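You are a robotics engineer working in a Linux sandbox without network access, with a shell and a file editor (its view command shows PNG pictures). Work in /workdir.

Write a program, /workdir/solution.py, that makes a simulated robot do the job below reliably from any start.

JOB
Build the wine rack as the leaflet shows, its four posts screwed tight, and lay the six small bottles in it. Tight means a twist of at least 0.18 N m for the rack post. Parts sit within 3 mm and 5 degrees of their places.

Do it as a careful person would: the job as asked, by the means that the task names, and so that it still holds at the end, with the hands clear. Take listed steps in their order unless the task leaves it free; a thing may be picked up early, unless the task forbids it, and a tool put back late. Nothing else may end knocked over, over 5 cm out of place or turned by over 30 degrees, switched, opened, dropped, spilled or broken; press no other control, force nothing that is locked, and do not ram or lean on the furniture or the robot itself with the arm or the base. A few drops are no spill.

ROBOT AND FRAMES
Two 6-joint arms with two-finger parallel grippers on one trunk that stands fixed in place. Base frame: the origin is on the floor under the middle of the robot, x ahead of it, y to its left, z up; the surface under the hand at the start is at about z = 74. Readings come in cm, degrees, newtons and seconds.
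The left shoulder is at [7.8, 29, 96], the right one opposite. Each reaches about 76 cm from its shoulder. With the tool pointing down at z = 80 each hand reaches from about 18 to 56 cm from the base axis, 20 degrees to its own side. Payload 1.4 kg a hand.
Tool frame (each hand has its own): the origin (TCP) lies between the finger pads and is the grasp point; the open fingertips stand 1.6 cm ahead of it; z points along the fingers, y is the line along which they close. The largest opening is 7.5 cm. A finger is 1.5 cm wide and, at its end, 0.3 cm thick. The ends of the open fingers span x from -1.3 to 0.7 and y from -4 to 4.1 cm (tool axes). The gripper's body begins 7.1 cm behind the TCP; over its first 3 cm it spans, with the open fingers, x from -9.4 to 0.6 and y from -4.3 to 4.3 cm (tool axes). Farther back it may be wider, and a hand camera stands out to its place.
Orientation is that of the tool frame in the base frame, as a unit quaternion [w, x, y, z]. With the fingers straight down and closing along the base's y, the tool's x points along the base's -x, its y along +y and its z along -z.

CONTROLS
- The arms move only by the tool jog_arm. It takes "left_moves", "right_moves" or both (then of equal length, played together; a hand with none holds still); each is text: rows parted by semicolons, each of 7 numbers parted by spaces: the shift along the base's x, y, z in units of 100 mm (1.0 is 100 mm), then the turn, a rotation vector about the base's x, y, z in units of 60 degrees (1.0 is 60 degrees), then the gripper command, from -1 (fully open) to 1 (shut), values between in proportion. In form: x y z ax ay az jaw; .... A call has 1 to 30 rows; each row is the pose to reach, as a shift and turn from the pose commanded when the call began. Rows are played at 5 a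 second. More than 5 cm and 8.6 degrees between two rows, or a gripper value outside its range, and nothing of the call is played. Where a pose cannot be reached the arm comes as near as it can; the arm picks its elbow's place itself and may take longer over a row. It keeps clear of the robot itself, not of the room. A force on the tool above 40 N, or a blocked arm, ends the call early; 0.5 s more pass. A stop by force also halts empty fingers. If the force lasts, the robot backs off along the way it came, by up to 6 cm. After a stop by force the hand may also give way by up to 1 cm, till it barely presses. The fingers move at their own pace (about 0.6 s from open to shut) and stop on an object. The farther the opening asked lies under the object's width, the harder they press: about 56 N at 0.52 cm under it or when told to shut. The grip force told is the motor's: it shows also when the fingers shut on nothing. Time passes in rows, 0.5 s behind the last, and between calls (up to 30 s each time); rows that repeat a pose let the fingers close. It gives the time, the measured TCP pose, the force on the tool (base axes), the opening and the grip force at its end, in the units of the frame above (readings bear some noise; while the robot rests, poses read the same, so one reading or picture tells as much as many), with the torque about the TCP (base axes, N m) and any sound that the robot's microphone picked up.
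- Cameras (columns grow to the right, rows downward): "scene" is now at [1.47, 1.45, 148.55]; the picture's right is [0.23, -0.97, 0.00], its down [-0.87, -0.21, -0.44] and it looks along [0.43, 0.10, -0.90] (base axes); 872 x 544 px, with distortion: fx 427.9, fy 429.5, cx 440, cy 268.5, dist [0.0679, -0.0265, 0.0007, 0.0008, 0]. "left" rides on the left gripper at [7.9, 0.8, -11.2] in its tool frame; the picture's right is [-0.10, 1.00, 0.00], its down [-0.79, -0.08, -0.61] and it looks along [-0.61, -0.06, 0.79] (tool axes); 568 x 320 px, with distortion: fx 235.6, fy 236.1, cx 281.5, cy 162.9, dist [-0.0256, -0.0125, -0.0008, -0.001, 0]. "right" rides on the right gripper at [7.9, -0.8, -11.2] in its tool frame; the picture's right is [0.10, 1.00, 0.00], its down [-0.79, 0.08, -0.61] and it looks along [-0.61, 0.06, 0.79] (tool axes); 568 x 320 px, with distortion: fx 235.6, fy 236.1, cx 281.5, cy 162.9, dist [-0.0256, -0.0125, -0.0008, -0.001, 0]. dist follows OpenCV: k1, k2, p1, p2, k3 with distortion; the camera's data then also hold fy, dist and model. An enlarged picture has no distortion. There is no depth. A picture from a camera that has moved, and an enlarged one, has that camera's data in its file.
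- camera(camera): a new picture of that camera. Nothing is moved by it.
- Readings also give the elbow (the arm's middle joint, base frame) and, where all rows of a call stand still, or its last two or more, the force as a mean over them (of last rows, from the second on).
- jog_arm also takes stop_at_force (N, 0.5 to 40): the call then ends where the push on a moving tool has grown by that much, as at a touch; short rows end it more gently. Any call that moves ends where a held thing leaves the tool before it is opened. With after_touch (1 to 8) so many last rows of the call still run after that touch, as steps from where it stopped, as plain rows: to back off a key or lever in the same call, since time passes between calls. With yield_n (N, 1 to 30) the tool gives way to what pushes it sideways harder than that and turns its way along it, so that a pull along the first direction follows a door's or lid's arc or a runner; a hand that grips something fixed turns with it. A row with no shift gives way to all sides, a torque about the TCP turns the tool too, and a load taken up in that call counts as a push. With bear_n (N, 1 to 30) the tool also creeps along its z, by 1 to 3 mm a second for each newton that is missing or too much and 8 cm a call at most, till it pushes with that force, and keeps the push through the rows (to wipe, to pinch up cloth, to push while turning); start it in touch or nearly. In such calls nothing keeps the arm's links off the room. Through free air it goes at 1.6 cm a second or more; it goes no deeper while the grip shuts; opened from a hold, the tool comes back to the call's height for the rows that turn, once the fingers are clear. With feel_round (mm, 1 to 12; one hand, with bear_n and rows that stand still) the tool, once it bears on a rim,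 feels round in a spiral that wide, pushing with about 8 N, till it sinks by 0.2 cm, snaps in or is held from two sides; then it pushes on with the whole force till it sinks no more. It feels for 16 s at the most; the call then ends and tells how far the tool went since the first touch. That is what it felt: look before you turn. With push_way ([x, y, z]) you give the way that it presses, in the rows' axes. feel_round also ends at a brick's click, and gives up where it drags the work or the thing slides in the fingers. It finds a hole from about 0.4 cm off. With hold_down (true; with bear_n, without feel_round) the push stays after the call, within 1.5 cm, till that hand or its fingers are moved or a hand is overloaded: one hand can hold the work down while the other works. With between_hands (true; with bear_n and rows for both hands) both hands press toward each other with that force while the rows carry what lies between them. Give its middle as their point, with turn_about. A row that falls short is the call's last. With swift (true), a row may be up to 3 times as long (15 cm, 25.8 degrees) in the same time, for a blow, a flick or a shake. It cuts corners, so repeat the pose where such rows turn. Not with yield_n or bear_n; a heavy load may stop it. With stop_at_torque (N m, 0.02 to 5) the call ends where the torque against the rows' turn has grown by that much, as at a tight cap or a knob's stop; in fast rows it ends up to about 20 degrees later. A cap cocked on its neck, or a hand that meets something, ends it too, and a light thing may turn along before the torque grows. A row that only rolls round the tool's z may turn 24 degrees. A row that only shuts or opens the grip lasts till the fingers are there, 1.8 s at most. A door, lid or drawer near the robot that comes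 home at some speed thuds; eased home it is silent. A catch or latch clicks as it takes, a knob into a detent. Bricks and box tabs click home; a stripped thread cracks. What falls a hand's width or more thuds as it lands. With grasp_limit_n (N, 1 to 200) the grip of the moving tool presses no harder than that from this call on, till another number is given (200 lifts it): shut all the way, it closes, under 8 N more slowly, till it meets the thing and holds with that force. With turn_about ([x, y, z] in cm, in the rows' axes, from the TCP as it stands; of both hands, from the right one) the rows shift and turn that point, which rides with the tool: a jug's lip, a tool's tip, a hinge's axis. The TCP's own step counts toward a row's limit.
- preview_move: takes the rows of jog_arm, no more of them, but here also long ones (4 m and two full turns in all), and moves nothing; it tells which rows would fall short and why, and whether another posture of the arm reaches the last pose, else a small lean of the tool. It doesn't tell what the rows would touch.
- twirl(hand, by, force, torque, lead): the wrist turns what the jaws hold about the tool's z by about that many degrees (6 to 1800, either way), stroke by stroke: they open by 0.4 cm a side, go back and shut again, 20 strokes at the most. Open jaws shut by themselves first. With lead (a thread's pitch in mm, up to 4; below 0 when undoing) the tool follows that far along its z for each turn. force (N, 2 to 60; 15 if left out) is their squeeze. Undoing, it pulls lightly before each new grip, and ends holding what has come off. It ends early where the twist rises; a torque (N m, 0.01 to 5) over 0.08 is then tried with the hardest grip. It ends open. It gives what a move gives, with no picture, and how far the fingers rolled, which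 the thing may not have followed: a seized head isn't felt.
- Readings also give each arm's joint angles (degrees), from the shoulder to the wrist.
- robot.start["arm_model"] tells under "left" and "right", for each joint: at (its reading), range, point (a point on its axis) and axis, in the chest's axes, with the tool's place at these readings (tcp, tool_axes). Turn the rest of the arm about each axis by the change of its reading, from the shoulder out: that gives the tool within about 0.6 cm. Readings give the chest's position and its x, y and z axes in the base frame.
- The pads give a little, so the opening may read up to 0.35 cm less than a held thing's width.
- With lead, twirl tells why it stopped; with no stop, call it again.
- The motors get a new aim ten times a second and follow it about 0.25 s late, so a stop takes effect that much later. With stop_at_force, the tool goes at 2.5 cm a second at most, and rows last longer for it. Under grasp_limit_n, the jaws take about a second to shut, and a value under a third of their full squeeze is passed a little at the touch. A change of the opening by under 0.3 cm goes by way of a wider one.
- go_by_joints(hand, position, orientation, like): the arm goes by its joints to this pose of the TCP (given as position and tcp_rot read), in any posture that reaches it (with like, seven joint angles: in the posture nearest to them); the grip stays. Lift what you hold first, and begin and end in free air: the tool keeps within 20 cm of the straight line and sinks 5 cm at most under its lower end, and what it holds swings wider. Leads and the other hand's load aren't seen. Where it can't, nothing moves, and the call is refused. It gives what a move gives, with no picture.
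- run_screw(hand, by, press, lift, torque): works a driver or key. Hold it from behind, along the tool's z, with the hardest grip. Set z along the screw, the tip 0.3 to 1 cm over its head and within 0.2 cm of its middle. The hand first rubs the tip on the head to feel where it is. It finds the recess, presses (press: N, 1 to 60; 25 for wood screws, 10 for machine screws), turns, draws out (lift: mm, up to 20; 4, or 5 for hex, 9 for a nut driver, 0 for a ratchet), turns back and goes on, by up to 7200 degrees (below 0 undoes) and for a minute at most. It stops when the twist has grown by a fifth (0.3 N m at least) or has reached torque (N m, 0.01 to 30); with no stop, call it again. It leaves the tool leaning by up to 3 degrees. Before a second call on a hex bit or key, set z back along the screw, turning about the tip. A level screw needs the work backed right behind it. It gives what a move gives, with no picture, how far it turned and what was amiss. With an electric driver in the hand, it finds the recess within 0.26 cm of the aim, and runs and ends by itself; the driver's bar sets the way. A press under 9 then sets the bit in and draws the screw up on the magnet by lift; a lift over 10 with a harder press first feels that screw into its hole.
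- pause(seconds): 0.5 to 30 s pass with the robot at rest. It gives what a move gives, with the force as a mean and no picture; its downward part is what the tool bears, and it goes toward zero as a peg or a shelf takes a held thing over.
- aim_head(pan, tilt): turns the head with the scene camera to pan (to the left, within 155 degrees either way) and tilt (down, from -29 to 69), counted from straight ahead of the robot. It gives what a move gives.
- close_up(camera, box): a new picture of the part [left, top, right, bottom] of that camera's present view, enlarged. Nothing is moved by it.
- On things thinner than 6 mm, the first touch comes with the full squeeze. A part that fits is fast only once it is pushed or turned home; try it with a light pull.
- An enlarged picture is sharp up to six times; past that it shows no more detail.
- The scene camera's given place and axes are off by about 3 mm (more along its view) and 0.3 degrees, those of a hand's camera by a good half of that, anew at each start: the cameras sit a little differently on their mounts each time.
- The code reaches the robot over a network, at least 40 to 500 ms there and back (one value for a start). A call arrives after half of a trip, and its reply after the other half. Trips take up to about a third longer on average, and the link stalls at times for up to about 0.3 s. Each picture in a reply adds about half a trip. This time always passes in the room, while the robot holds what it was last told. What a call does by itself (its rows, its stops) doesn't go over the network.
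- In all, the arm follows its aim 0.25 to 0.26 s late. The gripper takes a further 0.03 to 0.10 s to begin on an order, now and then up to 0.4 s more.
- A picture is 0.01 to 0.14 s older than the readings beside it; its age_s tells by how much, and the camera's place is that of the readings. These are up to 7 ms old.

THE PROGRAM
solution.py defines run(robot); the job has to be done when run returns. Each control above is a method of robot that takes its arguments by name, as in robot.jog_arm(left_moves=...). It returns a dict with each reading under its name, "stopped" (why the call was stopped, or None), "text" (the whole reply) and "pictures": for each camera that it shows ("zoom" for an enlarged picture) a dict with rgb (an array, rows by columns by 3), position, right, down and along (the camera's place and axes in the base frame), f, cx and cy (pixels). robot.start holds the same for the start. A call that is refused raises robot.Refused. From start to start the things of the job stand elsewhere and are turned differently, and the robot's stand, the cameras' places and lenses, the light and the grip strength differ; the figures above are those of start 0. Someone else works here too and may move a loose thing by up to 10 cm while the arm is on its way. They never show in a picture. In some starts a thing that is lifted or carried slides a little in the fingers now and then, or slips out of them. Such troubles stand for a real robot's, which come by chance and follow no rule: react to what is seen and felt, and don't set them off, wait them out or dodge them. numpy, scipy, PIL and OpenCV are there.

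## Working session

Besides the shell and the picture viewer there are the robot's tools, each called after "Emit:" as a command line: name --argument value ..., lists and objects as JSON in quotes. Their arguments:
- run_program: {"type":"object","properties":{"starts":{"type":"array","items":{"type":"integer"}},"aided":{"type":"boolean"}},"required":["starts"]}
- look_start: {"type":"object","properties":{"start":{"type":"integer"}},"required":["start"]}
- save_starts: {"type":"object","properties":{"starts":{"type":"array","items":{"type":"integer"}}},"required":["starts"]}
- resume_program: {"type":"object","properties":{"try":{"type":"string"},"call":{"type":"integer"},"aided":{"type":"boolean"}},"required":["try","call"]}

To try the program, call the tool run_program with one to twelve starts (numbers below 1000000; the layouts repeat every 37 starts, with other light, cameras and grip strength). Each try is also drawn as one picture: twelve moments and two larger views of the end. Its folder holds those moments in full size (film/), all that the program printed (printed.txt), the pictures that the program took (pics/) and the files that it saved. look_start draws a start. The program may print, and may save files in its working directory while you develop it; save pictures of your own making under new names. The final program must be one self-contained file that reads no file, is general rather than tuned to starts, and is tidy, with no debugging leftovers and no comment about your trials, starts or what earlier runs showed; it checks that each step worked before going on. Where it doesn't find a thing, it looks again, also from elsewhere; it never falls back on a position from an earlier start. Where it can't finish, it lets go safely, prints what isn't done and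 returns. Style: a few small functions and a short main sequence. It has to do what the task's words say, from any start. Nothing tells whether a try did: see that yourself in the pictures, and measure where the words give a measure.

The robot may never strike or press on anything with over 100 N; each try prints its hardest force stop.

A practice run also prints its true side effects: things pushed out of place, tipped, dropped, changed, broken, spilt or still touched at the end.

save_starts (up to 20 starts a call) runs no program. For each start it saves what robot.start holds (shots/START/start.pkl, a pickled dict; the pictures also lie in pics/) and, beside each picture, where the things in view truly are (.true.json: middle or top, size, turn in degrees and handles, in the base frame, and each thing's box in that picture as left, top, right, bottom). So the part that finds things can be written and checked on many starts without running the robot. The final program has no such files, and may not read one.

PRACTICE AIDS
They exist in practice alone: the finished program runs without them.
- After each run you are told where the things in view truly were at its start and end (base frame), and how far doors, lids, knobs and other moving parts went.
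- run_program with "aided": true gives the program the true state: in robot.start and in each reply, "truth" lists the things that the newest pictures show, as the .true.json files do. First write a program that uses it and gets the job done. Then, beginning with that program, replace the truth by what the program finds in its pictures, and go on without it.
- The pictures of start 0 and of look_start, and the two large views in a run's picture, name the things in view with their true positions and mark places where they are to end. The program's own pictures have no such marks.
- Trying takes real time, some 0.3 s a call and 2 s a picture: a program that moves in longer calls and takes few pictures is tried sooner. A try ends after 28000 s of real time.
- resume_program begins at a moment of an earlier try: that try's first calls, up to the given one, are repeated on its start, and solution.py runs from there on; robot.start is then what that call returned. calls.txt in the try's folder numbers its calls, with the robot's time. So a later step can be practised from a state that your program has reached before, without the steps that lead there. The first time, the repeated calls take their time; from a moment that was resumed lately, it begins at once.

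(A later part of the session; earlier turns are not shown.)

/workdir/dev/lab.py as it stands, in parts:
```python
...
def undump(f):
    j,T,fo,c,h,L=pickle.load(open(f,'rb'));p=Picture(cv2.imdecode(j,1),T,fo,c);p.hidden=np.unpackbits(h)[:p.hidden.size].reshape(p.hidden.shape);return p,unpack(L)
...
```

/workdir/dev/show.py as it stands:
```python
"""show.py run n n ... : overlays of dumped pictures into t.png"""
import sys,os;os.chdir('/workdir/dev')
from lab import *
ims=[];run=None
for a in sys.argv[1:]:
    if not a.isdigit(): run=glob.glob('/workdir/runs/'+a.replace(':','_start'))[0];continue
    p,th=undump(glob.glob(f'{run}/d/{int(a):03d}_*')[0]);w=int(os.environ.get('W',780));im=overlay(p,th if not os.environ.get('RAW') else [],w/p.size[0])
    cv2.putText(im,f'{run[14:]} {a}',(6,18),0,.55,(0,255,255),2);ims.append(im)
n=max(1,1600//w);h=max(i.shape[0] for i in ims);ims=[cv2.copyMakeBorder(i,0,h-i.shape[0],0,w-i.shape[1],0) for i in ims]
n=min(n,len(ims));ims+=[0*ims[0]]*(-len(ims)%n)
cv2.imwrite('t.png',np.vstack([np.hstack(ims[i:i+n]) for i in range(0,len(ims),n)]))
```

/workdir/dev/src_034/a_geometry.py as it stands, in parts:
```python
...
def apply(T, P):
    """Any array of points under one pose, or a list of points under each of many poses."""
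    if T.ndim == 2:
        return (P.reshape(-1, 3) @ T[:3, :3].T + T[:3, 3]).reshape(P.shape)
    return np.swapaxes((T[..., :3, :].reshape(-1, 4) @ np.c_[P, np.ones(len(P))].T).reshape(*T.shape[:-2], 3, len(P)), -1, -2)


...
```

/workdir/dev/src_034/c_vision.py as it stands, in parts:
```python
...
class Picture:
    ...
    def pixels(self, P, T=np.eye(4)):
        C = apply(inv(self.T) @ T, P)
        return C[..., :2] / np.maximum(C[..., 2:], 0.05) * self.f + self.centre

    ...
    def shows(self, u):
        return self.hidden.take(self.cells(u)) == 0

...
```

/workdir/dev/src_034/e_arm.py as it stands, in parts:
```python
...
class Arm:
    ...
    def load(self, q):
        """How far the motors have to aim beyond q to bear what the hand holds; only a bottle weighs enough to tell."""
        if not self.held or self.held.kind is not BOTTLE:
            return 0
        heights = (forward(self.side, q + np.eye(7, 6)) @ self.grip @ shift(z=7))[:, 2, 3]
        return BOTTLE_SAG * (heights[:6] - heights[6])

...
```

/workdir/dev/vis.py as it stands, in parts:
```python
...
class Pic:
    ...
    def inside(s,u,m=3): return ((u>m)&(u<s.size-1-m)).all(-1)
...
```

```bash
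cd /workdir; sed -n 85,150p src/c_vision.py; ls shots/3 shots/3/pics; python3 -c "
import json,glob
for f in glob.glob('shots/3/pics/*scene*.true.json'):
    d=json.load(open(f))
    for t in (d if isinstance(d,list) else d.get('things',d)): print(t)
" | cut -c1-220
```

```text
        k = np.arange(-2 * int(2.5 * reach + 3), 2 * int(2.5 * reach + 3) + 1) / 2
        a, b, c = (self.sample(u[:, None] + n[:, None] * k[:, None] + aside * n[:, None, ::-1] * [1, -1]) for aside in (-1.2, 0, 1.2))
        mean = (a + b + c) / 3
        slope = norm(mean[:, 4:] - mean[:, :-4], axis=2) / 2 - 0.2 * norm(c - a, axis=2)[:, 2:-2]
        k, before, peak, after = k[3:-3], slope[:, :-2], slope[:, 1:-1], slope[:, 2:]
        merit = np.where((peak > before) & (peak >= after) & (peak > 0.8), np.minimum(peak, 5) * np.exp(-0.5 * (k / reach) ** 2), 0)
        best = np.arange(len(u)), merit.argmax(1)
        found = merit[best] > 0
        bend = np.minimum(before[best] - 2 * peak[best] + after[best], -1e-6)
        return (k[best[1]] + 0.25 * (before[best] - after[best]) / bend) * found, np.minimum(peak[best] / 3, 1) * found

    def edge_map(self):
        """Which pixels lie on edges, and the angle of each pixel's gradient."""
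        gx, gy = (cv2.Sobel(self.lab, cv2.CV_32F, *k, scale=1 / 8) for k in ((1, 0), (0, 1)))
        a, b = (gx * gx - gy * gy).sum(2), 2 * (gx * gy).sum(2)
        angle, strength = np.arctan2(b, a) / 2, 100 * np.hypot(a, b) ** 0.5
        edge = cv2.Canny((strength * np.cos(angle)).astype(np.int16), (strength * np.sin(angle)).astype(np.int16), 120, 220, L2gradient=True)
        return edge > 0, np.arctan2(cv2.blur(b, (3, 3)), cv2.blur(a, (3, 3))) / 2

    def distances(self):
        """For each direction, every pixel's distance (in quarters) from the nearest edge whose normal points that way."""
        edge, way = self.edge_map[0], self.edge_map[1] * (DIRECTIONS / np.pi)
        maps = np.empty((DIRECTIONS, *edge.shape), np.uint8)
        for k in range(DIRECTIONS):
            blank = np.ones(edge.shape, np.uint8)
            blank[edge] = np.abs((way[edge] - k + DIRECTIONS / 2) % DIRECTIONS - DIRECTIONS / 2) > 1.1
            maps[k] = 4 * np.minimum(cv2.distanceTransform(blank, cv2.DIST_L2, 3), 63)
        return maps

    def tones(self):
        tones = np.log(cv2.blur(self.rgb, (3, 3)) + np.float32(6)) @ np.float32([[1 / 3, 1, 0], [1 / 3, -1.42, 1], [1 / 3, 0.42, -1]])
        some = tones[::5, ::5]
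        return tones - np.median(some[(some[..., 2] > 0.2) & (np.abs(some[..., 1] - 0.07) < 0.1) & (some[..., 0] > 3.7)], 0)

    def match(self, u, n, width):
        """How well each row of pixels with normals n lies on the picture's edges, from 0 to 1."""
        cells, way = self.cells(u), np.round(heading(n) * (DIRECTIONS / 180)).astype(int) % DIRECTIONS
        worth = 1 / (1 + (np.arange(256) / (4 * width)) ** 2)
        return np.where(self.hidden.take(cells), 0.3, worth.take(self.distances.take(cells + way * self.hidden.size))).mean(-1)

    def painted(self, colour, u):
        """For each row of pixels, the share that has this colour; a hidden pixel counts half."""
        if colour not in self.masks:
            self.masks[colour] = np.any([cv2.inRange(self.tones, *bounds) for bounds in COLOURS[colour]], 0)
        cells = self.cells(u)
        return np.where(self.hidden.take(cells), 0.5, self.masks[colour].take(cells)).mean(-1)


def mosaic(tiles, low=(11, -88), high=(92, 88), scale=10):
    """Pictures from one place, joined into one that looks straight down and covers this part of the table."""
    def lens(p):
        return np.array([[p.f, 0, p.centre[0]], [0, p.f, p.centre[1]], [0, 0, 1]]) @ p.T[:3, :3].T

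    eye, size = tiles[0].eye, (np.subtract(high, low) * scale)[::-1].tolist()
    view = Picture(np.zeros((9, 9, 3), np.uint8), shift(*eye) @ turn('z', -90) @ turn('x', 180), scale * (eye[2] - TABLE), (high - eye[:2])[::-1] * scale)
    total, weights = np.zeros((*size[::-1], 3), np.float32), np.zeros(size[::-1], np.float32)
    for tile in tiles:
        H = lens(view) @ inv(lens(tile))
        weight = cv2.warpPerspective(cv2.distanceTransform(np.pad(np.ones(tile.size[::-1] - 4, np.uint8), 2), cv2.DIST_L2, 3), H, size)
        total += cv2.warpPerspective(tile.rgb, H, size, flags=cv2.INTER_CUBIC) * weight[..., None]
        weights += weight
    view = Picture(np.uint8(total / np.maximum(weights, 1e-3)[..., None]), view.T, view.f, view.centre)
    view.hidden[weights < 3] = 1
shots/3:
pics
start.pkl

shots/3/pics:
000_left.json
000_left.png
000_left.true.json
000_right.json
000_right.png
000_right.true.json
000_scene.json
000_scene.png
000_scene.true.json
{'name': 'slate base', 'centre': [38.0, -12.1, 76.1], 'size': [31.0, 15.6, 4.2], 'yaw': -88.0, 'tilt': 0, 'foot_top_z': [74.0, 78.2], 'box': [389, 188, 539, 275]}
{'name': 'neck rail', 'centre': [35.9, 8.4, 76.6], 'size': [30.0, 2.0, 3.7], 'yaw': 0.0, 'tilt': 0, 'foot_top_z': [74.8, 78.5], 'box': [361, 189, 383, 317]}
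{'name': 'bottle rail', 'centre': [35.9, 13.6, 76.2], 'size': [30.0, 2.0, 2.8], 'yaw': 0.0, 'tilt': 0, 'foot_top_z': [74.8, 77.6], 'box': [338, 191, 358, 322]}
{'name': 'cross tie', 'centre': [44.4, 19.3, 75.4], 'size': [14.0, 2.4, 1.2], 'yaw': 0.0, 'tilt': 0, 'foot_top_z': [74.8, 76.0], 'box': [313, 194, 327, 252]}
{'name': 'small merlot bottle', 'centre': [20.1, 23.9, 84.0], 'size': [5.0, 5.0, 18.5], 'yaw': -104.0, 'tilt': 0, 'foot_top_z': [74.8, 93.3], 'box': [251, 300, 314, 341]}
{'name': 'small merlot bottle', 'centre': [40.4, 30.8, 84.0], 'size': [5.0, 5.0, 18.5], 'yaw': -112.0, 'tilt': 0, 'foot_top_z': [74.8, 93.3], 'box': [213, 194, 280, 256]}
{'name': 'small merlot bottle', 'centre': [26.3, 40.7, 83.2], 'size': [5.0, 5.0, 18.5], 'yaw': -94.0, 'tilt': 0, 'foot_top_z': [74.0, 92.5], 'box': [143, 280, 231, 329]}
{'name': 'neck rail', 'centre': [42.4, -63.6, 75.9], 'size': [30.0, 2.0, 3.7], 'yaw': 165.0, 'tilt': 0, 'foot_top_z': [74.0, 77.7]}
{'name': 'bottle rail', 'centre': [35.0, -38.7, 76.2], 'size': [30.0, 2.0, 2.8], 'yaw': 0.0, 'tilt': 0, 'foot_top_z': [74.8, 77.6], 'box': [558, 166, 610, 289]}
{'name': 'cross tie', 'centre': [43.5, -44.5, 75.4], 'size': [14.0, 2.4, 1.2], 'yaw': 0.0, 'tilt': 0, 'foot_top_z': [74.8, 76.0], 'box': [581, 162, 612, 217]}
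{'name': 'small merlot bottle', 'centre': [19.4, -51.5, 84.0], 'size': [5.0, 5.0, 18.5], 'yaw': -91.0, 'tilt': 0, 'foot_top_z': [74.8, 93.3], 'box': [685, 238, 737, 286]}
{'name': 'small merlot bottle', 'centre': [27.8, -14.0, 76.4], 'size': [5.0, 5.0, 18.5], 'yaw': 175.0, 'tilt': 91, 'foot_top_z': [73.5, 79.3], 'box': [436, 248, 525, 282]}
{'name': 'small merlot bottle', 'centre': [66.0, -50.5, 76.7], 'size': [5.0, 5.0, 18.5], 'yaw': 135.0, 'tilt': 88, 'foot_top_z': [73.9, 79.6], 'box': [589, 123, 616, 143]}
{'name': 'rack post', 'centre': [27.2, 26.4, 79.8], 'size': [2.6, 2.6, 10.1], 'yaw': -147.0, 'tilt': 0, 'foot_top_z': [74.8, 84.9], 'box': [267, 283, 296, 307]}
{'name': 'rack post', 'centre': [37.4, 40.8, 79.0], 'size': [2.6, 2.6, 10.1], 'yaw': 90.0, 'tilt': 0, 'foot_top_z': [74.0, 84.1], 'box': [195, 247, 229, 272]}
{'name': 'rack post', 'centre': [26.2, -54.6, 79.8], 'size': [2.6, 2.6, 10.1], 'yaw': -122.0, 'tilt': 0, 'foot_top_z': [74.8, 84.9]}
```

```bash
cd /workdir/dev; cat > t56.py <<'E'
from lab import *
import sys
run='034_start188'
p,th=undump(f'/workdir/runs/{run}/d/001_find.pkl')
u=p.pixels(np.array([[19.5,-4,80.]]))[0];print(u,p.eye)
x,y=u.astype(int)
crop=p.rgb[max(0,y-110):y+70,x-120:x+120][...,::-1]
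h=p.hidden[max(0,y-110):y+70,x-120:x+120]
im=cv2.resize(crop,None,fx=3,fy=3,interpolation=cv2.INTER_CUBIC)
for c in cv2.findContours(h.copy(),cv2.RETR_LIST,cv2.CHAIN_APPROX_NONE)[0]: cv2.polylines(im,[(c*3).astype(np.int32)],True,(255,128,0),1)
im=np.uint8(255*(im/255.)**.7)
cv2.imwrite('t1.png',im)
# which hand looks had the place in view
for f in sorted(glob.glob(f'/workdir/runs/{run}/d/*_find.pkl'))[:70]:
    p,th=undump(f)
    P=np.array([[19.5,-4,z] for z in (75,78,81,84.)])
    C=apply(inv(p.T),P)
    u=p.pixels(P);inside=((u>0)&(u<p.size)).all(1)&(C[:,2]>0)
    if inside.any(): print(f[-12:],p.eye.round(),u.round().tolist(),p.shows(u))
E
python3 t56.py
```

```text
[923.47 709.83] [  2.06  -0.01 148.96]
001_find.pkl [  2.  -0. 149.] [[921.0, 723.0], [922.0, 715.0], [924.0, 707.0], [926.0, 698.0]] [False  True  True  True]
005_find.pkl [  2.  -0. 149.] [[921.0, 723.0], [923.0, 716.0], [925.0, 708.0], [927.0, 699.0]] [False  True  True  True]
010_find.pkl [ 32.  55. 116.] [[14.0, 219.0], [0.0, 231.0], [-14.0, 243.0], [-31.0, 257.0]] [ True False False False]
012_find.pkl [ 58.  36. 112.] [[186.0, 228.0], [186.0, 237.0], [186.0, 247.0], [185.0, 257.0]] [False False False False]
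017_find.pkl [ 31. -54. 115.] [[513.0, 198.0], [525.0, 208.0], [540.0, 219.0], [556.0, 233.0]] [ True  True  True  True]
020_find.pkl [ 57. -36. 112.] [[379.0, 213.0], [381.0, 223.0], [382.0, 233.0], [384.0, 244.0]] [False False False False]
024_find.pkl [ 11. -54. 113.] [[448.0, 180.0], [458.0, 188.0], [470.0, 196.0], [484.0, 206.0]] [False  True  True  True]
028_find.pkl [ 39. -22. 110.] [[326.0, 146.0], [330.0, 154.0], [333.0, 164.0], [337.0, 174.0]] [False False False False]
032_find.pkl [ 26. -52. 111.] [[469.0, 145.0], [481.0, 152.0], [495.0, 161.0], [511.0, 171.0]] [ True  True  True  True]
035_find.pkl [ 36. -66. 114.] [[389.0, 299.0], [395.0, 310.0], [403.0, 322.0], [411.0, 336.0]] [False False False False]
037_find.pkl [ 37. -37. 109.] [[510.0, 56.0], [529.0, 60.0], [552.0, 65.0], [579.0, 72.0]] [ True  True  True False]
040_find.pkl [ 18.  28. 112.] [[168.0, 133.0], [162.0, 141.0], [155.0, 149.0], [148.0, 158.0]] [ True  True  True  True]
043_find.pkl [ 35.  53. 114.] [[241.0, 246.0], [239.0, 254.0], [238.0, 263.0], [237.0, 273.0]] [False False False False]
045_find.pkl [ 36.  22. 106.] [[178.0, 101.0], [174.0, 112.0], [169.0, 123.0], [164.0, 136.0]] [ True  True  True  True]
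216_find.pkl [  2.  -0. 149.] [[921.0, 723.0], [922.0, 715.0], [924.0, 707.0], [926.0, 698.0]] [False  True  True  True]
217_find.pkl [  2.  -0. 149.] [[921.0, 723.0], [922.0, 715.0], [924.0, 707.0], [926.0, 698.0]] [False  True  True  True]
219_find.pkl [ 40. -16. 114.] [[296.0, 205.0], [298.0, 212.0], [300.0, 221.0], [303.0, 230.0]] [ True  True False False]
223_find.pkl [ 17. -55. 110.] [[424.0, 211.0], [434.0, 220.0], [444.0, 230.0], [456.0, 241.0]] [ True  True  True  True]
229_find.pkl [ 28.  28. 108.] [[265.0, 141.0], [265.0, 150.0], [265.0, 160.0], [264.0, 171.0]] [ True  True  True  True]
232_find.pkl [ 36. -32. 114.] [[267.0, 255.0], [267.0, 264.0], [267.0, 275.0], [268.0, 288.0]] [False False False False]
234_find.pkl [ 25. -47. 115.] [[26.0, 83.0], [5.0, 81.0], [-20.0, 78.0], [-51.0, 74.0]] [ True  True False False]
237_find.pkl [ 39. -52. 107.] [[499.0, 100.0], [509.0, 110.0], [519.0, 121.0], [531.0, 134.0]] [ True  True  True  True]
239_find.pkl [ 32.  57. 110.] [[197.0, 230.0], [195.0, 239.0], [192.0, 248.0], [189.0, 258.0]] [False False False False]
242_find.pkl [ 25.  18. 111.] [[233.0, 154.0], [231.0, 161.0], [228.0, 169.0], [224.0, 179.0]] [False False False False]
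244_find.pkl [ 32.  -6. 115.] [[201.0, 27.0], [195.0, 24.0], [187.0, 19.0], [179.0, 13.0]] [ True  True  True  True]
247_find.pkl [ 43.  11. 112.] [[262.0, 236.0], [261.0, 246.0], [259.0, 256.0], [257.0, 269.0]] [False False False False]
251_find.pkl [  2.  -0. 149.] [[921.0, 723.0], [922.0, 715.0], [924.0, 707.0], [926.0, 698.0]] [False  True  True  True]
252_find.pkl [  2.  -0. 149.] [[921.0, 723.0], [922.0, 715.0], [924.0, 707.0], [926.0, 698.0]] [False  True  True  True]
255_find.pkl [ 32. -17. 116.] [[243.0, 177.0], [241.0, 182.0], [239.0, 188.0], [237.0, 196.0]] [False False False False]
258_find.pkl [ 35.  52. 110.] [[133.0, 227.0], [125.0, 236.0], [117.0, 246.0], [107.0, 258.0]] [ True  True  True  True]
261_find.pkl [ 18. -60. 112.] [[357.0, 317.0], [363.0, 329.0], [369.0, 343.0], [377.0, 360.0]] [False False False False]
265_find.pkl [ 46.  21. 110.] [[285.0, 176.0], [286.0, 185.0], [286.0, 195.0], [287.0, 205.0]] [ True  True  True  True]
269_find.pkl [ 51.  15. 111.] [[253.0, 274.0], [250.0, 286.0], [247.0, 299.0], [244.0, 314.0]] [False False False False]
277_find.pkl [ 23.   1. 114.] [[263.0, 72.0], [262.0, 69.0], [260.0, 66.0], [259.0, 62.0]] [ True  True  True  True]
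283_find.pkl [ 40.  46. 112.] [[222.0, 252.0], [219.0, 262.0], [216.0, 272.0], [213.0, 284.0]] [False False False False]
288_find.pkl [  2.  -0. 149.] [[921.0, 723.0], [922.0, 715.0], [924.0, 707.0], [926.0, 698.0]] [False  True  True  True]
289_find.pkl [  2.  -0. 149.] [[921.0, 723.0], [922.0, 715.0], [924.0, 707.0], [926.0, 698.0]] [False  True  True  True]
291_find.pkl [ 33. -20. 114.] [[225.0, 179.0], [222.0, 185.0], [219.0, 192.0], [215.0, 200.0]] [False False False False]
293_find.pkl [ 34.  19. 115.] [[315.0, 225.0], [318.0, 233.0], [320.0, 241.0], [323.0, 252.0]] [False False False False]
300_find.pkl [ 51.  38. 111.] [[263.0, 285.0], [262.0, 296.0], [260.0, 309.0], [259.0, 323.0]] [False False False False]
304_find.pkl [ 39. -47. 110.] [[387.0, 198.0], [393.0, 207.0], [400.0, 216.0], [407.0, 227.0]] [ True  True  True  True]
306_find.pkl [ 34.  19. 110.] [[277.0, 145.0], [278.0, 153.0], [278.0, 162.0], [279.0, 173.0]] [ True  True  True  True]
308_find.pkl [ 26.  49. 112.] [[251.0, 229.0], [250.0, 237.0], [250.0, 246.0], [249.0, 256.0]] [ True False False False]
313_find.pkl [ 46.  12. 110.] [[260.0, 193.0], [259.0, 202.0], [258.0, 212.0], [257.0, 223.0]] [ True  True  True  True]
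315_find.pkl [ 45.  16. 113.] [[288.0, 240.0], [289.0, 249.0], [289.0, 260.0], [290.0, 272.0]] [False False False False]
320_find.pkl [  2.  -0. 149.] [[921.0, 723.0], [922.0, 715.0], [924.0, 707.0], [926.0, 698.0]] [False  True  True  True]
321_find.pkl [  2.  -0. 149.] [[921.0, 723.0], [922.0, 715.0], [924.0, 707.0], [926.0, 698.0]] [False  True  True  True]
323_find.pkl [ 41.   7. 111.] [[272.0, 198.0], [272.0, 207.0], [271.0, 216.0], [270.0, 227.0]] [ True  True  True  True]
325_find.pkl [ 33.  55. 110.] [[228.0, 221.0], [227.0, 229.0], [225.0, 238.0], [224.0, 247.0]] [False False False False]
328_find.pkl [ 41. -44. 116.] [[298.0, 262.0], [299.0, 272.0], [301.0, 282.0], [302.0, 294.0]] [False False False False]
330_find.pkl [ 22. -30. 110.] [[361.0, 144.0], [367.0, 151.0], [375.0, 160.0], [383.0, 169.0]] [ True  True  True  True]
334_find.pkl [ 36. -15. 113.] [[288.0, 182.0], [290.0, 189.0], [292.0, 196.0], [294.0, 205.0]] [ True  True  True  True]
```

View /workdir/dev/t1.png

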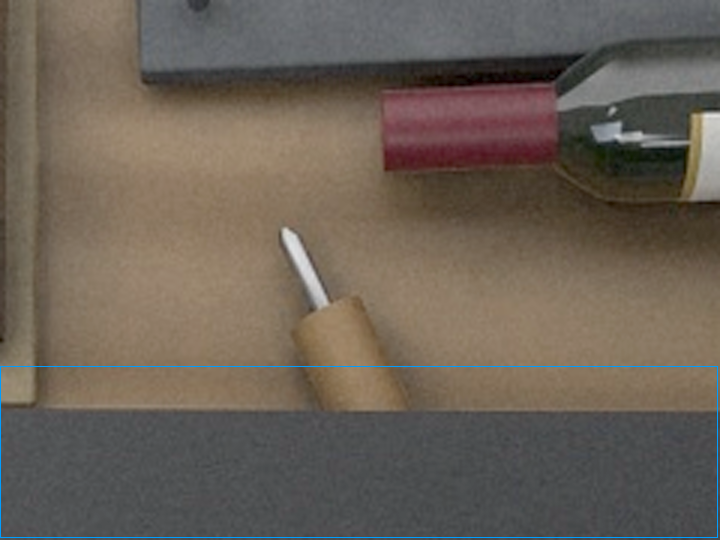

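```bash
cd /workdir/dev; cat > t56.py <<'E'
from lab import *
run='034_start188';ims=[]
for n in (40,45,229,265,277,330,334,306):
    p,th=undump(f'/workdir/runs/{run}/d/{n:03d}_find.pkl')
    x,y=p.pixels(np.array([[19,-4,76.]]))[0].astype(int)
    im=cv2.resize(p.rgb[...,::-1],None,fx=4,fy=4,interpolation=cv2.INTER_CUBIC)
    im=np.uint8(255*(im/255.)**.7)
    for c in cv2.findContours(p.hidden.copy(),cv2.RETR_LIST,cv2.CHAIN_APPROX_NONE)[0]: cv2.polylines(im,[(c*4).astype(np.int32)],True,(255,128,0),1)
    for xx in (13,16.5):
        u=(p.pixels(np.array([[xx,yy,74.] for yy in range(-16,8,2)]))*4).astype(np.int32)
        for q in u: cv2.circle(im,tuple(map(int,q)),2,(0,255,0) if xx>14 else (0,0,255),-1)
    im=cv2.copyMakeBorder(im,200,200,200,200,0)[4*y:4*y+400,4*x:4*x+400].copy()
    cv2.putText(im,f'{n} {p.eye.round()}',(6,18),0,.55,(0,255,255),2);ims.append(im)
cv2.imwrite('t1.png',np.vstack([np.hstack(ims[:4]),np.hstack(ims[4:])]))
E
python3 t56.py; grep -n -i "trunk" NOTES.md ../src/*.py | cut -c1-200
```

```text
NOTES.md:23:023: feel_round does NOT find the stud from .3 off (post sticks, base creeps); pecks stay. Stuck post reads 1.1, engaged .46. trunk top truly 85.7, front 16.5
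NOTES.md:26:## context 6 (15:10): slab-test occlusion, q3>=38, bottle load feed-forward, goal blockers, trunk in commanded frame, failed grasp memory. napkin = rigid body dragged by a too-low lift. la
../src/a_geometry.py:15:TABLE, TABLE_HALF, TRUNK_TOP, TRUNK_FRONT, TRUNK_HALF = 74.0, 60.5, 86.2, 16.5, 44.0
../src/c_vision.py:59:    def hide_trunk(self):
../src/c_vision.py:60:        x, y, z = self.eye - [TRUNK_FRONT + 0.5, 0, TRUNK_TOP]
../src/c_vision.py:62:            walls = np.array([(-z, 0, x), (0, -z, y - TRUNK_HALF), (0, z, -y - TRUNK_HALF)]) @ self.T[:3, :3]
../src/c_vision.py:151:    view.hide_trunk()
../src/d_find.py:112:    in_trunk = (centres[:, 0] - radii < TRUNK_FRONT - 1) & (np.abs(centres[:, 1]) < TRUNK_HALF)
../src/d_find.py:114:    return not in_trunk.any() and (rolls or abs(thing.middle[1] - table_middle(known, thing.middle[1])) < TABLE_HALF)
../src/e_arm.py:264:        picture.hide_trunk()
../src/f_cell.py:22:        self.fixed = [block('trunk', (40, 2 * TRUNK_HALF + 2, 30), shift(TRUNK_FRONT - 20, 0, TRUNK_TOP - 30)), block('neck', (16, 16, 70), shift(0, 0, 86))]
../src/f_cell.py:52:        picture.hide_trunk()
../src/g_plan.py:82:    # The robot keeps its arms off the trunk by their readings, not by where they truly are.
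```

View /workdir/dev/t1.png

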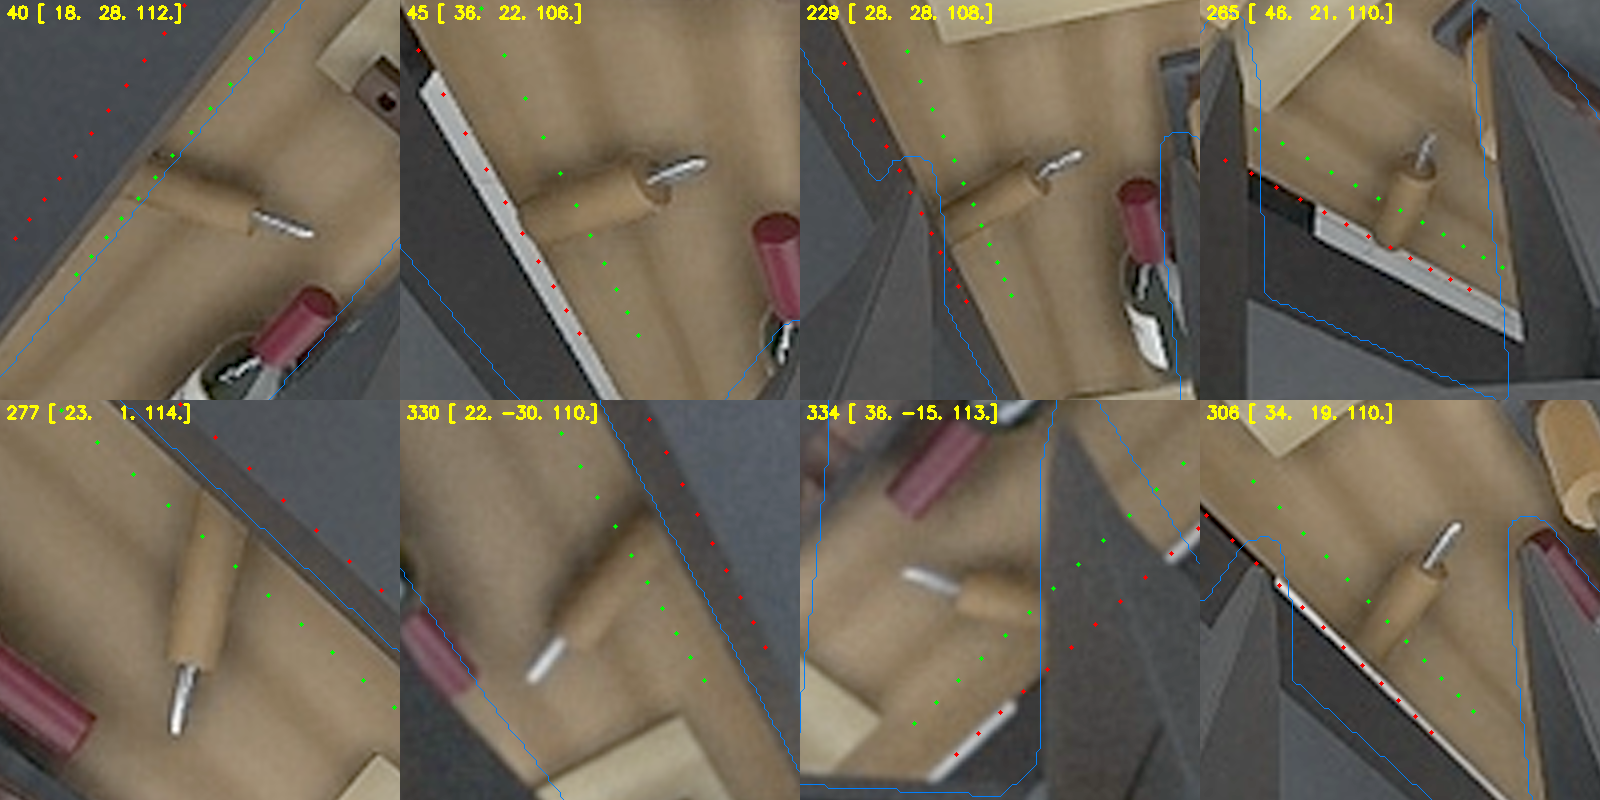

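```bash
cd /workdir; grep -n "PICK\|TROUBLE\|SURVEY\|FINISH\|ADDED\|WEEDED\|BLOCKED\|picked\|>>" runs/033_start151/log.txt | cut -c1-230 | head -50; cat src/g_plan.py
```

```text
9:   14.0  ADDED ['post(20,-4,75.3) true-model [ 6.9  30.31  4.51] yaw -147.0 tilt 0'] lacking []
25:   78.4 PICK call 31 l post(20,-4,75.3) g20 cost 7.9 -> [56.34 31.56 74.  ]  [] true-model [ 6.9  30.31  4.51] yaw -147.0 tilt 0
41:  122.1  picked 0.7 grip [-0.24 -0.01  0.4  -0.34 -1.66 -0.25]
51:  143.9 TROUBLE call 57 the post is not where it was
52:  143.9 SURVEY call 57 True
57:  153.6  WEEDED ['post(57,32,79.0)']
59:  153.6 PICK call 65 r bottle rail(35,-39,76.2) g0 cost 1.3 -> [ 43.87 -12.02  75.5 ] FINAL [] true-model [-0.2   0.11  0.  ] yaw 0.0 tilt 0
74:  183.6  picked 1.95 grip [ 0.12 -0.14  0.08  0.84 -0.06 -0.03]
128:  239.5 FINISH bottle rail(44,-12,76.9) miss [0. 0. 0. 0. 0. 0.] true-model [-0.04  0.32  0.1 ] yaw 92.0 tilt 0 | base true-model [-0.15  0.42  0.  ] yaw -88.0 tilt 0
129:  239.5 PICK call 118 r neck rail(36,8,76.6) g7 cost 2.2 -> [ 32.66 -12.82  75.5 ] FINAL [] true-model [-0.41  0.16 -0.05] yaw 0.0 tilt 0
146:  267.4  picked 1.95 grip [-0.01 -0.16 -0.32  0.92  0.15  0.39]
186:  302.6 FINISH neck rail(33,-13,77.3) miss [-0. -0.  0.  0. -0.  0.] true-model [-0.13  0.12  0.15] yaw 92.0 tilt 0 | base true-model [-0.13  0.23  0.  ] yaw -88.0 tilt 0
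187:  302.6 PICK call 161 l post(38,41,79.0) g0 cost 1.5 -> [32.15  0.97 77.1 ] FINAL [] true-model [-0.6   0.22 -0.05] yaw 90.0 tilt 0
204:  339.0  picked 2.39 grip [ 0.08  0.07 -0.18  0.18  0.64 -0.24]
312:  527.1 FINISH post(32,1,82.1) true-model [-0.48  0.17  0.05] yaw -15.0 tilt 0 | base true-model [-0.32  0.18  0.  ] yaw -88.0 tilt 0
313:  527.1 PICK call 272 r post(26,-55,79.8) g0 cost 2.2 -> [ 44.26 -25.59  77.1 ] FINAL [] true-model [-0.15  0.07 -0.05] yaw -122.0 tilt 0
329:  563.0  picked 2.47 grip [ 0.01  0.07 -0.06 -0.25  0.26  0.51]
383:  693.0    >> 338 jog_arm ['stopped in row 16 (right hand): the torque grew by the amount asked; the commanded pose is now the measured one']
396:  711.9 FINISH post(44,-26,82.2) true-model [-0.2   0.25  0.05] yaw 69.0 tilt 0 | base true-model [-0.3   0.17  0.  ] yaw -87.0 tilt 0
397:  711.9 PICK call 351 l post(28,26,79.8) g0 cost 2.8 -> [43.3   1.43 77.1 ] FINAL [] true-model [-0.51  0.18 -0.05] yaw -147.0 tilt 0
413:  747.8  picked 2.44 grip [-0.03  0.07 -0.13 -0.23  0.16 -0.58]
492:  907.8 FINISH post(43,2,82.1) true-model [-0.41  0.16  0.05] yaw -119.0 tilt 0 | base true-model [-0.4   0.09  0.  ] yaw -87.0 tilt 0
493:  907.8 TROUBLE call 439 no way to move a post
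494:  907.8 SURVEY call 439 True
500:  923.5 TROUBLE call 447 no way to move a post
501:  923.5 SURVEY call 447 False
508:  923.5  ADDED ['post(52,35,75.3) true-model [ -9.04 -32.82   6.88] yaw -119.0 tilt 0'] lacking []
509:  923.5 TROUBLE call 454 no way to move a post
510:  923.5 SURVEY call 454 False
517:  923.5  ADDED ['post(52,35,75.3) true-model [ -9.04 -32.82   6.87] yaw -119.0 tilt 0'] lacking []
518:  923.5 TROUBLE call 461 no way to move a post
519:  923.5 SURVEY call 461 False
524:  923.5 TROUBLE call 467 no way to move a post
525:  923.5 SURVEY call 467 False
530:  923.5 TROUBLE call 473 no way to move a post
531:  923.5 SURVEY call 473 False
536:  923.5 TROUBLE call 479 no way to move a post
537:  923.5 SURVEY call 479 False
542:  923.5 TROUBLE call 485 no way to move a post
543:  923.5 SURVEY call 485 False
548:  923.5 TROUBLE call 491 no way to move a post
549:  923.5 SURVEY call 491 False
554:  923.5 TROUBLE call 497 no way to move a post
555:  923.5 SURVEY call 497 False
562:  923.5  ADDED ['post(52,35,75.3) true-model [ -9.04 -32.82   6.87] yaw -119.0 tilt 0'] lacking []
563:  923.5 TROUBLE call 504 no way to move a post


# ---------------------------------------------------------------- planning how a thing gets to its place

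APPROACH, LIFT = 7.0, 5.0
RELAY, BLOCKED, UNCHECKED, HARD, GRAZE = 3.0, 10.0, 1.0, 5.0, 6.0


class Grasp(NamedTuple):
    """The tool's pose in the thing's frame, what lies between the pads, and whether the thing can be built in like this."""
    G: np.ndarray
    width: float
    cost: float
    final: bool = False


def round_grasp(height, tilt, roll, back=0.0):
    """tilt is counted from the thing's top; with roll 0 the camera is on the side of its top."""
    return shift(back, 0, height) @ turn('y', 180 + tilt) @ turn('z', roll)


def bar_grasps(width, floor, places):
    """Across a bar, with the fingertips at the height floor; places holds x, cost and final."""
    grasps = []
    for (x, cost, final), tilt in itertools.product(places, (0, -15, 15, -30, 30, -45)):
        G = turn('y', 180 + tilt)
        lowest = apply(G, grid((-0.8, 0.7), 0, 1.6))[:, 2].min()
        grasps.append(Grasp(shift(x, 0, floor - lowest) @ G, width, cost + (tilt / 30) ** 2, final))
    return grasps


RAIL_GRASPS = bar_grasps(2.0, 0.7, [(-3.75, 0, True), (3.75, 0, True), (-10.6, 3, False), (10.6, 3, False)])
GRASPS = {
    BOTTLE_RAIL: RAIL_GRASPS,
    NECK_RAIL: RAIL_GRASPS,
    TIE: bar_grasps(2.4, 0.15, [(0, 0, True), (-2.5, 0.8, True), (2.5, 0.8, True), (-5.5, 2, False), (5.5, 2, False)]),
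    POST: [Grasp(round_grasp(5.2, 15, 180), 2.5, 0, True)]
    + [Grasp(round_grasp(5.2, tilt, roll), 2.5, 0.3) for tilt in (0, 35, 50) for roll in (0, 180)]
    + [Grasp(round_grasp(5.8, 63, 180), 2.5, 2), Grasp(round_grasp(5.5, 20, 180, 0.5), 2.5, 2)]
    + [Grasp(round_grasp(4.5, tilt, roll, 0.7), 2.5, 1) for tilt in (50, 65, 80, 100, 125) for roll in (0, 180)]
    + [Grasp(round_grasp(6.0, tilt, 180, 0.7), 2.5, 2) for tilt in (65, 80)]
    + [Grasp(round_grasp(height, tilt, 180, back), 2.5, 4) for height, back in ((4.5, 1.15), (2.5, 0.7)) for tilt in (65, 100)]
    + [Grasp(round_grasp(8.5, tilt, 180, 0.7), 0.8, 4) for tilt in (65, 80, 100)],
    BOTTLE: [Grasp(round_grasp(7.5, tilt, roll), 5.0, abs(tilt - 65) / 60, True) for tilt in (42, 52, 62, 90, 115) for roll in (0, 180)]
    + [Grasp(round_grasp(1.4, tilt, roll, 0.3), 5.0, 2) for tilt in (120, 140) for roll in (0, 180)]
    + [Grasp(round_grasp(16, tilt, roll), 2.45, 1.5) for tilt, roll in ((0, 0), (30, 180), (60, 180), (90, 0))],
    STUD: [Grasp(round_grasp(3.5, tilt, 180), 0.8, abs(tilt - 15) / 40) for tilt in (0, 15, 35)]}


class Step(NamedTuple):
    """The arm takes the thing with the tool at source and lets go of it at goal. blockers would be in the way."""
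    cost: float
    arm: Arm
    thing: Thing
    grasp: Grasp
    source: np.ndarray
    goal: np.ndarray
    final: bool
    blockers: list


def strain(margin):
    return np.where(margin > 2, 2.5 * np.exp(-margin.clip(0) / 6), np.inf)


def nearness(gap, cost, give=0.0):
    """Cost of passing something by this gap. As a last resort, the gap may be short by give."""
    return np.where(gap > 0, cost * np.exp(-gap.clip(0) / 0.6), np.where(gap > -give, GRAZE - 8 * gap, np.inf))


def judge(cell, arm, thing, T, grasp, sweep=1, opening=1.4):
    """Cost of each symmetric way to hold the thing at T, and for each the loose things in the way.

    With sweep, so many ways in a row have to be free."""
    tools = T @ thing.kind.symmetries @ grasp.G
    ways = np.stack([tools @ shift(z=-d) for d in np.linspace(0, APPROACH, 4)] + [shift(z=d) @ tools for d in (LIFT / 2, LIFT)], 1)
    q, margin = arm.reach(ways)
    centres, radii = arm.balls(q, grasp.width + opening)
    gaps = {t: gap.min(1) for t, gap in cell.gaps(centres, radii, [thing]).items()}
    if thing is not arm.held:
        gaps[thing] = (Thing(thing.kind, T).dist(centres[:, :4], 7.0) - radii).min((1, 2)) + 0.3
    # The robot keeps its arms off the trunk by their readings, not by where they truly are.
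    as_read = (cell.fixed[0].dist(arm.balls(q - arm.offset, grasp.width + opening)[0] - arm.errors[12:]) - radii).min((1, 2))
    costs, blocked = strain(margin.min(1)) + BLOCKED * np.exp(-as_read.clip(-0.5) / 0.6), {}
    for cm, deg in (apart(tool, tools) for other, tool in cell.misses if other is arm):
        costs += 1.5 * ((cm < 3) & (deg < 25))
    lifted = apply(shift(z=np.linspace(0, LIFT, 4)) @ T, thing.kind.balls[:, :3])
    crowding = [t for t, gap in cell.gaps(lifted, thing.kind.balls[:, 3], [thing]).items() if gap.min() < -0.6 and t in cell.loose()]
    for other, gap in gaps.items():
        if other is None or other is thing or other.kind in (BOARD, BASE):
            costs += nearness(gap + 0.05, 0.3, 0.45 * (other is not thing))
        elif other in cell.loose():
            blocked[other] = gap < 0.2
            costs += np.where(blocked[other], BLOCKED, nearness(gap, 3))
        else:
            room = 1.1 if other.kind is LEAFLET else 0.1 if other in cell.rack else 0.4
            costs += nearness(gap - room, 2.5, room)
    worst = np.argmax([np.roll(costs, k) for k in range(sweep)], 0)
    worst = (np.arange(len(costs)) - worst) % len(costs)
    return costs[worst] + BLOCKED * len(crowding), [crowding + [t for t in blocked if blocked[t][k]] for k in worst]


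def rough_costs(arm, kind, poses):
    """For each pose and grasp, a guess at the cost that heeds only the arm's reach and the table."""
    tools = poses[:, None, None] @ kind.symmetries @ np.array([g.G for g in GRASPS[kind]])[:, None]
    hand = hand_balls(arm.side, 4.0)[::3]
    above = (tools[..., 2, :3] @ hand[:, :3].T - hand[:, 3]).min(-1) + tools[..., 2, 3] > TABLE - 0.3
    costs = np.full(above.shape, np.inf)
    costs[above] = strain(np.minimum(arm.reach(tools[above])[1], arm.reach(shift(z=LIFT) @ tools[above])[1]))
    return costs.min(-1) + UNCHECKED


def free_spots(cell, thing, rests, count):
    """Poses in which the thing may be put down, on the boards, near them or on the base, and their costs."""
    flats, kind, n = cell.all(BOARD, BASE), thing.kind, 10 * count
    corners = np.vstack([apply(t.T, grid((-1, 1), (-1, 1), 0) * t.kind.size / 2) for t in flats])
    low, high = corners.min(0) - [2, 11, 0], corners.max(0) + [5, 11, 0]
    place, yaw = RNG.uniform(low, high, (n, 3)), RNG.uniform(0, 360, n)
    place[::3, 1], yaw[::2] = RNG.normal(cell.base.middle[1], 10, len(place[::3])), np.round(yaw[::2] / 90) * 90
    place[:, 2] = level(place, flats)
    T = shift(*place.T) @ turn('z', yaw) @ np.array(rests)[RNG.integers(len(rests), size=n)]
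    centres, radii = apply(T, kind.balls[:, :3]), kind.balls[:, 3]
    foot = np.concatenate([centres[:, ::2] + d for d in grid((-1, 1), (-1, 1), 0) * (0.5 + 0.4 * kind.size[1])], 1)
    rise, outer = level(foot, flats) - place[:, 2:], norm((foot - place[:, None])[..., :2], axis=-1) > max(7, 0.25 * kind.size[0])
    firm = (((rise == 0) | (rise < 0) & outer) & ((foot > low) & (foot < high))[..., :2].all(-1)).all(1)
    T, centres = T[firm], centres[firm]
    gap = (norm(centres[:, :, None] - apply(cell.base.T, STUDS + UP * 3), axis=-1).min(2) - radii).min(1)
    gap = np.min([gap] + [g for t, g in cell.gaps(centres, radii, [thing, *flats]).items() if t], 0)
    T, gap = T[gap > 1.5][:count], gap[gap > 1.5][:count]
    return T, np.exp(-gap / 4) + 1.5 * (T[:, 2, 2] < 0.5) + norm(T[:, :3, 3] - thing.middle, axis=1) / 60


def cheapest_chain(costs, first_spot, first_goal):
    """costs[pose, hold] lists the starts, then the spots for regrasping, then the goals.

    Gives the least cost and the chain of (pose, hold), each pair of which is one carry."""
    starts, spots, goals = np.split(costs, [first_spot, first_goal])
    so_far, chains, best = starts.min(0), [[(s, h)] for h, s in enumerate(starts.argmin(0))], (np.inf, [])
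    for _ in range(3):
        total = so_far + goals
        goal, hold = np.unravel_index(total.argmin(), total.shape)
        if total.min() < best[0]:
            best = total.min(), chains[hold] + [(first_goal + goal, hold)]
        if not len(spots):
            break
        down = so_far + spots
        up, came = down.min(1, keepdims=True) + spots + RELAY, down.argmin(1)
        so_far, chains = up.min(0), [chains[came[s]] + [(first_spot + s, came[s]), (first_spot + s, h)] for h, s in enumerate(up.argmin(0))]
    return best


def starting_poses(thing):
    """A bar may also be taken as if it were rolled a little: the pads turn it to fit."""
    rolls = np.array([0] if thing.kind.round else [0, -12, 12, -24, 24])
    return thing.T @ shift(z=np.abs(rolls) / 30) @ turn('x', rolls), np.abs(rolls) / 3


def first_step(cell, thing, goals, goal_costs, final, relays, limit):
    """The first carry of the cheapest way to one of the goals, or None. Only the holds that look best are judged in full."""
    kind, (starts, start_costs) = thing.kind, starting_poses(thing)
    spots, spot_costs = free_spots(cell, thing, kind.rests[:1 + kind.round], relays) if relays else (np.zeros((0, 4, 4)), [])
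    poses, holds = np.concatenate([starts, spots, goals]), list(itertools.product(cell.arms, GRASPS[kind]))
    first_spot, first_goal = len(starts), len(starts) + len(spots)
    extra = (np.r_[start_costs, spot_costs, goal_costs][:, None] + [grasp.cost for _, grasp in holds]) / 2
    extra[first_goal:, [final and not grasp.final for _, grasp in holds]] = np.inf
    costs, judged = np.hstack([rough_costs(arm, kind, poses) for arm in cell.arms]) + extra, {}
    while True:
        total, chain = cheapest_chain(costs, first_spot, first_goal)
        fresh = [link for link in chain if link not in judged]
        if total >= limit:
            return None
        if not fresh:
            break
        pose, hold = min(fresh, key=lambda link: first_spot <= link[0] < first_goal)
        arm, grasp = holds[hold]
        ways, blockers = judge(cell, arm, thing, poses[pose], grasp, 7 if final and kind is POST and pose >= first_goal else 1)
        judged[pose, hold] = poses[pose] @ kind.symmetries[ways.argmin()], blockers[ways.argmin()]
        costs[pose, hold] = ways.min() + extra[pose, hold]
        if len(judged) % 100 == 0:
            costs += [[2.0 * ((p, h) not in judged) for h in range(len(holds))] for p in range(len(poses))]
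    (arm, grasp), (source, here), (goal, there) = holds[chain[0][1]], judged[chain[0]], judged[chain[1]]
    return Step(total, arm, thing, grasp, source, goal, final and len(chain) == 2, here + there + judged[chain[-1]][1])


def best_step(cell, things, goals, goal_costs=None, final=True):
    """The best next carry for getting one of the things to one of the goals."""
    best, goal_costs = None, np.zeros(len(goals)) if goal_costs is None else goal_costs
    for relays, thing in itertools.product((0, 150, 500), things * bool(len(goals))):
        if not best or best.cost > {0: 0, 150: RELAY + 4 * UNCHECKED, 500: 2 * BLOCKED}[relays]:
            best = first_step(cell, thing, goals, goal_costs, final, relays, best.cost if best else 4 * BLOCKED) or best
    if not best:
        raise Trouble(f'no way to move a {things[0].kind.name}')
    return best


def step_aside(cell, thing):
    """A carry that takes the thing away from where it is, and keeps it from the rack and the strip between the boards."""
    spots, costs = free_spots(cell, thing, thing.kind.rests[:1 + (thing.T[2, 2] < 0.5 and thing.kind.round)], 400)
    sideways = np.abs(apply(spots, thing.kind.balls[:, :3])[..., 1] - building_site(cell)[1, 3]).min(1)
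    ok = (sideways > 22) & (norm(spots[:, :3, 3] - thing.T[:3, 3], axis=1) > 10)
    crowding = 4 * np.exp((22 - sideways) / 8) * (thing.kind is BOTTLE)
    return best_step(cell, [thing], spots[ok], (2 * costs + crowding)[ok], final=False)


def building_site(cell):
    """Where both arms reach the base well: crosswise between the boards, its y pointing away from the robot."""
    return shift(37.5, table_middle(cell.things, cell.base.middle[1]), TABLE) @ turn('z', -90)
```

```bash
cd /workdir; sed -n 25,58p runs/033_start151/log.txt | cut -c1-200; cd dev; W=520 python3 show.py 033:151 $(sed -n 41,52p ../runs/033_start151/log.txt | grep -o "track [0-9]*\|look l [0-9]*" | grep -o "[0-9]*" | tr '\n' ' ')
```

```text
   78.4 PICK call 31 l post(20,-4,75.3) g20 cost 7.9 -> [56.34 31.56 74.  ]  [] true-model [ 6.9  30.31  4.51] yaw -147.0 tilt 0
   96.9    move r 1 [-10.71 -55.16 105.17] err [-0.2  -0.11  0.36 -0.83  0.89  0.13] dq [-0.06 -0.45 -0.26 -0.48  0.19 -0.24] sag [ 0.07 -0.26  0.09  0.17 -0.1   0.21] lag [0.31 0.99 0.56 1.28 0.93 0.
  107.4    move l 1 [26.31 -1.43 93.99] err [ 0.21 -0.2  -0.35  0.12  0.08 -0.23] dq [ 0.03  1.03 -0.74 -0.07  0.06 -0.2 ] sag [ 0.08  0.   -0.19  0.41  0.02  0.19] lag [0.18 1.39 1.41 1.62 0.91 0.97]
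  107.4  look l 13 ok moved [ 0.34 -0.   -0.14  0.28 -0.42 -0.16] off [-0.17 -0.13 -0.21  4.68 -0.03 -2.62] [ 2.23 -0.22 -0.32] sup 0.87 1193
  107.4   track 14 post(20,-4,75.3) 1 [-0.05  0.19 -0.03  0.09  0.06 -1.08] 0.61 88
  111.1    move l 1 [25.73 -1.05 82.27] err [-0.42  0.19 -0.04  0.81  0.62 -0.09] dq [0.29 0.01 0.29 0.62 0.12 0.24] sag [-0.06 -0.   -0.34  0.11 -0.04  0.07] lag [0.18 1.38 1.32 1.74 0.93 1.03]
  111.1  look l 15 ok moved [ 0.18  0.21 -0.11  0.19 -0.19  0.33] off [-0.51 -0.13  0.11  4.38  0.04 -2.55] [ 2.21 -0.19 -0.25] sup 0.82 666
  111.1   track 16 post(20,-4,75.2) 1 [ 0.07 -0.16 -0.09 -0.06 -0.    1.43] 0.72 87
  113.8    move l 4 [24.96 -1.41 79.29] err [ 0.07  0.29 -0.07  0.04 -0.01  0.39] dq [-0.41 -0.27  0.71 -0.4   0.03 -0.02] sag [ 0.15  0.14 -0.69  0.31 -0.06  0.08] lag [0.3  1.44 1.13 1.6  0.94 1.03]
  113.8  look l 17 ok moved [-0.01  0.08  0.    0.06  0.09 -0.16] off [-0.52 -0.21  0.21  4.54  0.05 -2.75] [ 2.27 -0.2  -0.28] sup 0.84 491
  113.8   track 18 post(20,-4,75.2) 1 [-0.01 -0.01 -0.01  0.21  0.1  -0.04] 0.80 87
  116.3    move l 2 [24.51 -2.   78.51] err [ 0.02 -0.09  0.11 -0.22 -0.08  0.18] dq [ 0.02 -0.23  0.1  -0.17 -0.12  0.2 ] sag [ 0.14  0.25 -0.69  0.39 -0.06 -0.02] lag [0.3  1.49 1.12 1.53 0.94 0.97]
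  118.0    move l 3 [23.29 -2.33 75.89] err [-0.12  0.08  0.03  0.54  0.3   0.01] dq [ 0.11  0.09 -0.21  0.66  0.13  0.16] sag [ 0.08  0.21 -0.58  0.06 -0.12 -0.1 ] lag [0.28 1.46 1.17 1.67 0.97 0.93]
  119.7   shut 0.7
  122.1    move l 6 [23.85 -2.83 79.71] err [ 0.39 -0.11 -1.18  1.1  -0.68  0.1 ] dq [ 0.1   2.04 -0.94 -0.9   1.2   0.4 ] sag [ 0.08 -0.29 -0.11  0.51 -0.12 -0.1 ] lag [0.29 1.7  0.93 1.8  0.97 0.93]
  122.1   track 19 post(21,-4,78.6) 1 [-0.04 -0.02 -0.39  0.48 -1.26  0.06] 0.95 40
  122.1  picked 0.7 grip [-0.24 -0.01  0.4  -0.34 -1.66 -0.25]
  132.0    move l 10 [55.73 32.15 87.08] err [-0.03 -0.12 -0.4  -0.1   0.64 -0.09] dq [ 0.16  0.6  -0.24  0.28  0.12 -0.  ] sag [ 0.   -0.59  0.    0.37 -0.18 -0.1 ] lag [0.26 1.53 0.87 1.8  0.93 0.93
  132.0  look l 20 ok moved [-0.2   0.1  -0.22 -0.5   0.07 -0.12] off [-0.55  0.06  0.35  4.4  -0.99 -2.79] [ 2.2  -0.21 -0.24] sup 0.87 347
  132.0   track 21 post(56,32,83.5) 1 [ 0.05  0.16  0.04  0.23 -0.68  0.37] 0.95 38
  135.3    move l 3 [55.66 32.17 84.51] err [-0.16  0.02  0.07 -0.24  0.05  0.11] dq [-0.13 -0.3   0.45 -0.19 -0.19  0.19] sag [ 0.07 -0.44 -0.22  0.46 -0.09 -0.1 ] lag [0.3  1.6  0.77 1.71 0.98 0.92]
  136.8    move l 2 [55.71 32.24 83.38] err [-0.11  0.09  0.13  0.1   0.03  0.  ] dq [-0.13 -0.33  0.07  0.51  0.01 -0.31] sag [ 0.14 -0.28 -0.25  0.21 -0.09  0.05] lag [0.34 1.66 0.76 1.8  0.97 0.85]
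  138.4    move l 3 [56.04 32.27 82.57] err [ 0.22  0.12  0.48  0.29 -0.71  0.14] dq [-0.03 -0.56 -0.07 -0.22  0.11  0.09] sag [ 0.14 -0.28 -0.25  0.21 -0.09  0.05] lag [0.34 1.66 0.76 1.8  0.97 0.85]
  143.9    move l 8 [52.17 37.14 86.02] err [ 0.03 -0.07  0.13 -0.3   0.46  0.23] dq [ 0.11 -0.07 -0.25  0.26  0.08  0.69] sag [ 0.08 -0.24 -0.13  0.08 -0.13 -0.29] lag [0.37 1.63 0.71 1.69 0.99 1.02]
  143.9  look l 22 ok moved [ 0.04  0.01 -0.25 -0.15  0.13 -0.05] off [-0.51  0.4   0.26  4.28 -1.06 -2.74] [ 2.21 -0.16 -0.32] sup 0.64 418
  143.9   track 23 post(57,32,79.0) 1 [0. 0. 0. 0. 0. 0.] 0.20 87
  143.9 TROUBLE call 57 the post is not where it was
  143.9 SURVEY call 57 True
  153.6    move l 1 [ -9.65  55.1  105.39] err [ 0.07 -0.33  0.25 -0.15 -0.16 -0.18] dq [-0.27 -0.3  -0.27  0.79 -0.15 -0.42] sag [ 0.21 -0.09  0.01 -0.32 -0.06 -0.08] lag [0.31 1.54 0.66 1.46 1.02 1.
  153.6   track 24 base(38,-12,76.1) 1 [-0.01  0.01 -0.   -0.   -0.   -0.  ] 0.92 224
  153.6   track 25 board(35,-44,74.4) 1 [ 0.    0.   -0.    0.    0.   -0.02] 0.72 120
  153.6   track 26 board(36,19,74.4) 1 [ 0.   -0.01 -0.    0.   -0.    0.01] 0.83 116
  153.6  WEEDED ['post(57,32,79.0)']
  153.6  find 27 2.8s ['bottle(28,-14,76.5) 0.86', 'bottle(41,31,84.0) 0.83', 'bottle(27,41,83.2) 0.90', 'bottle(66,-51,76.5) 0.79', 'bottle(19,-52,84.0) 0.78', 'bottle(21,24,84.0) 0.77', 'neck rail(3
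```

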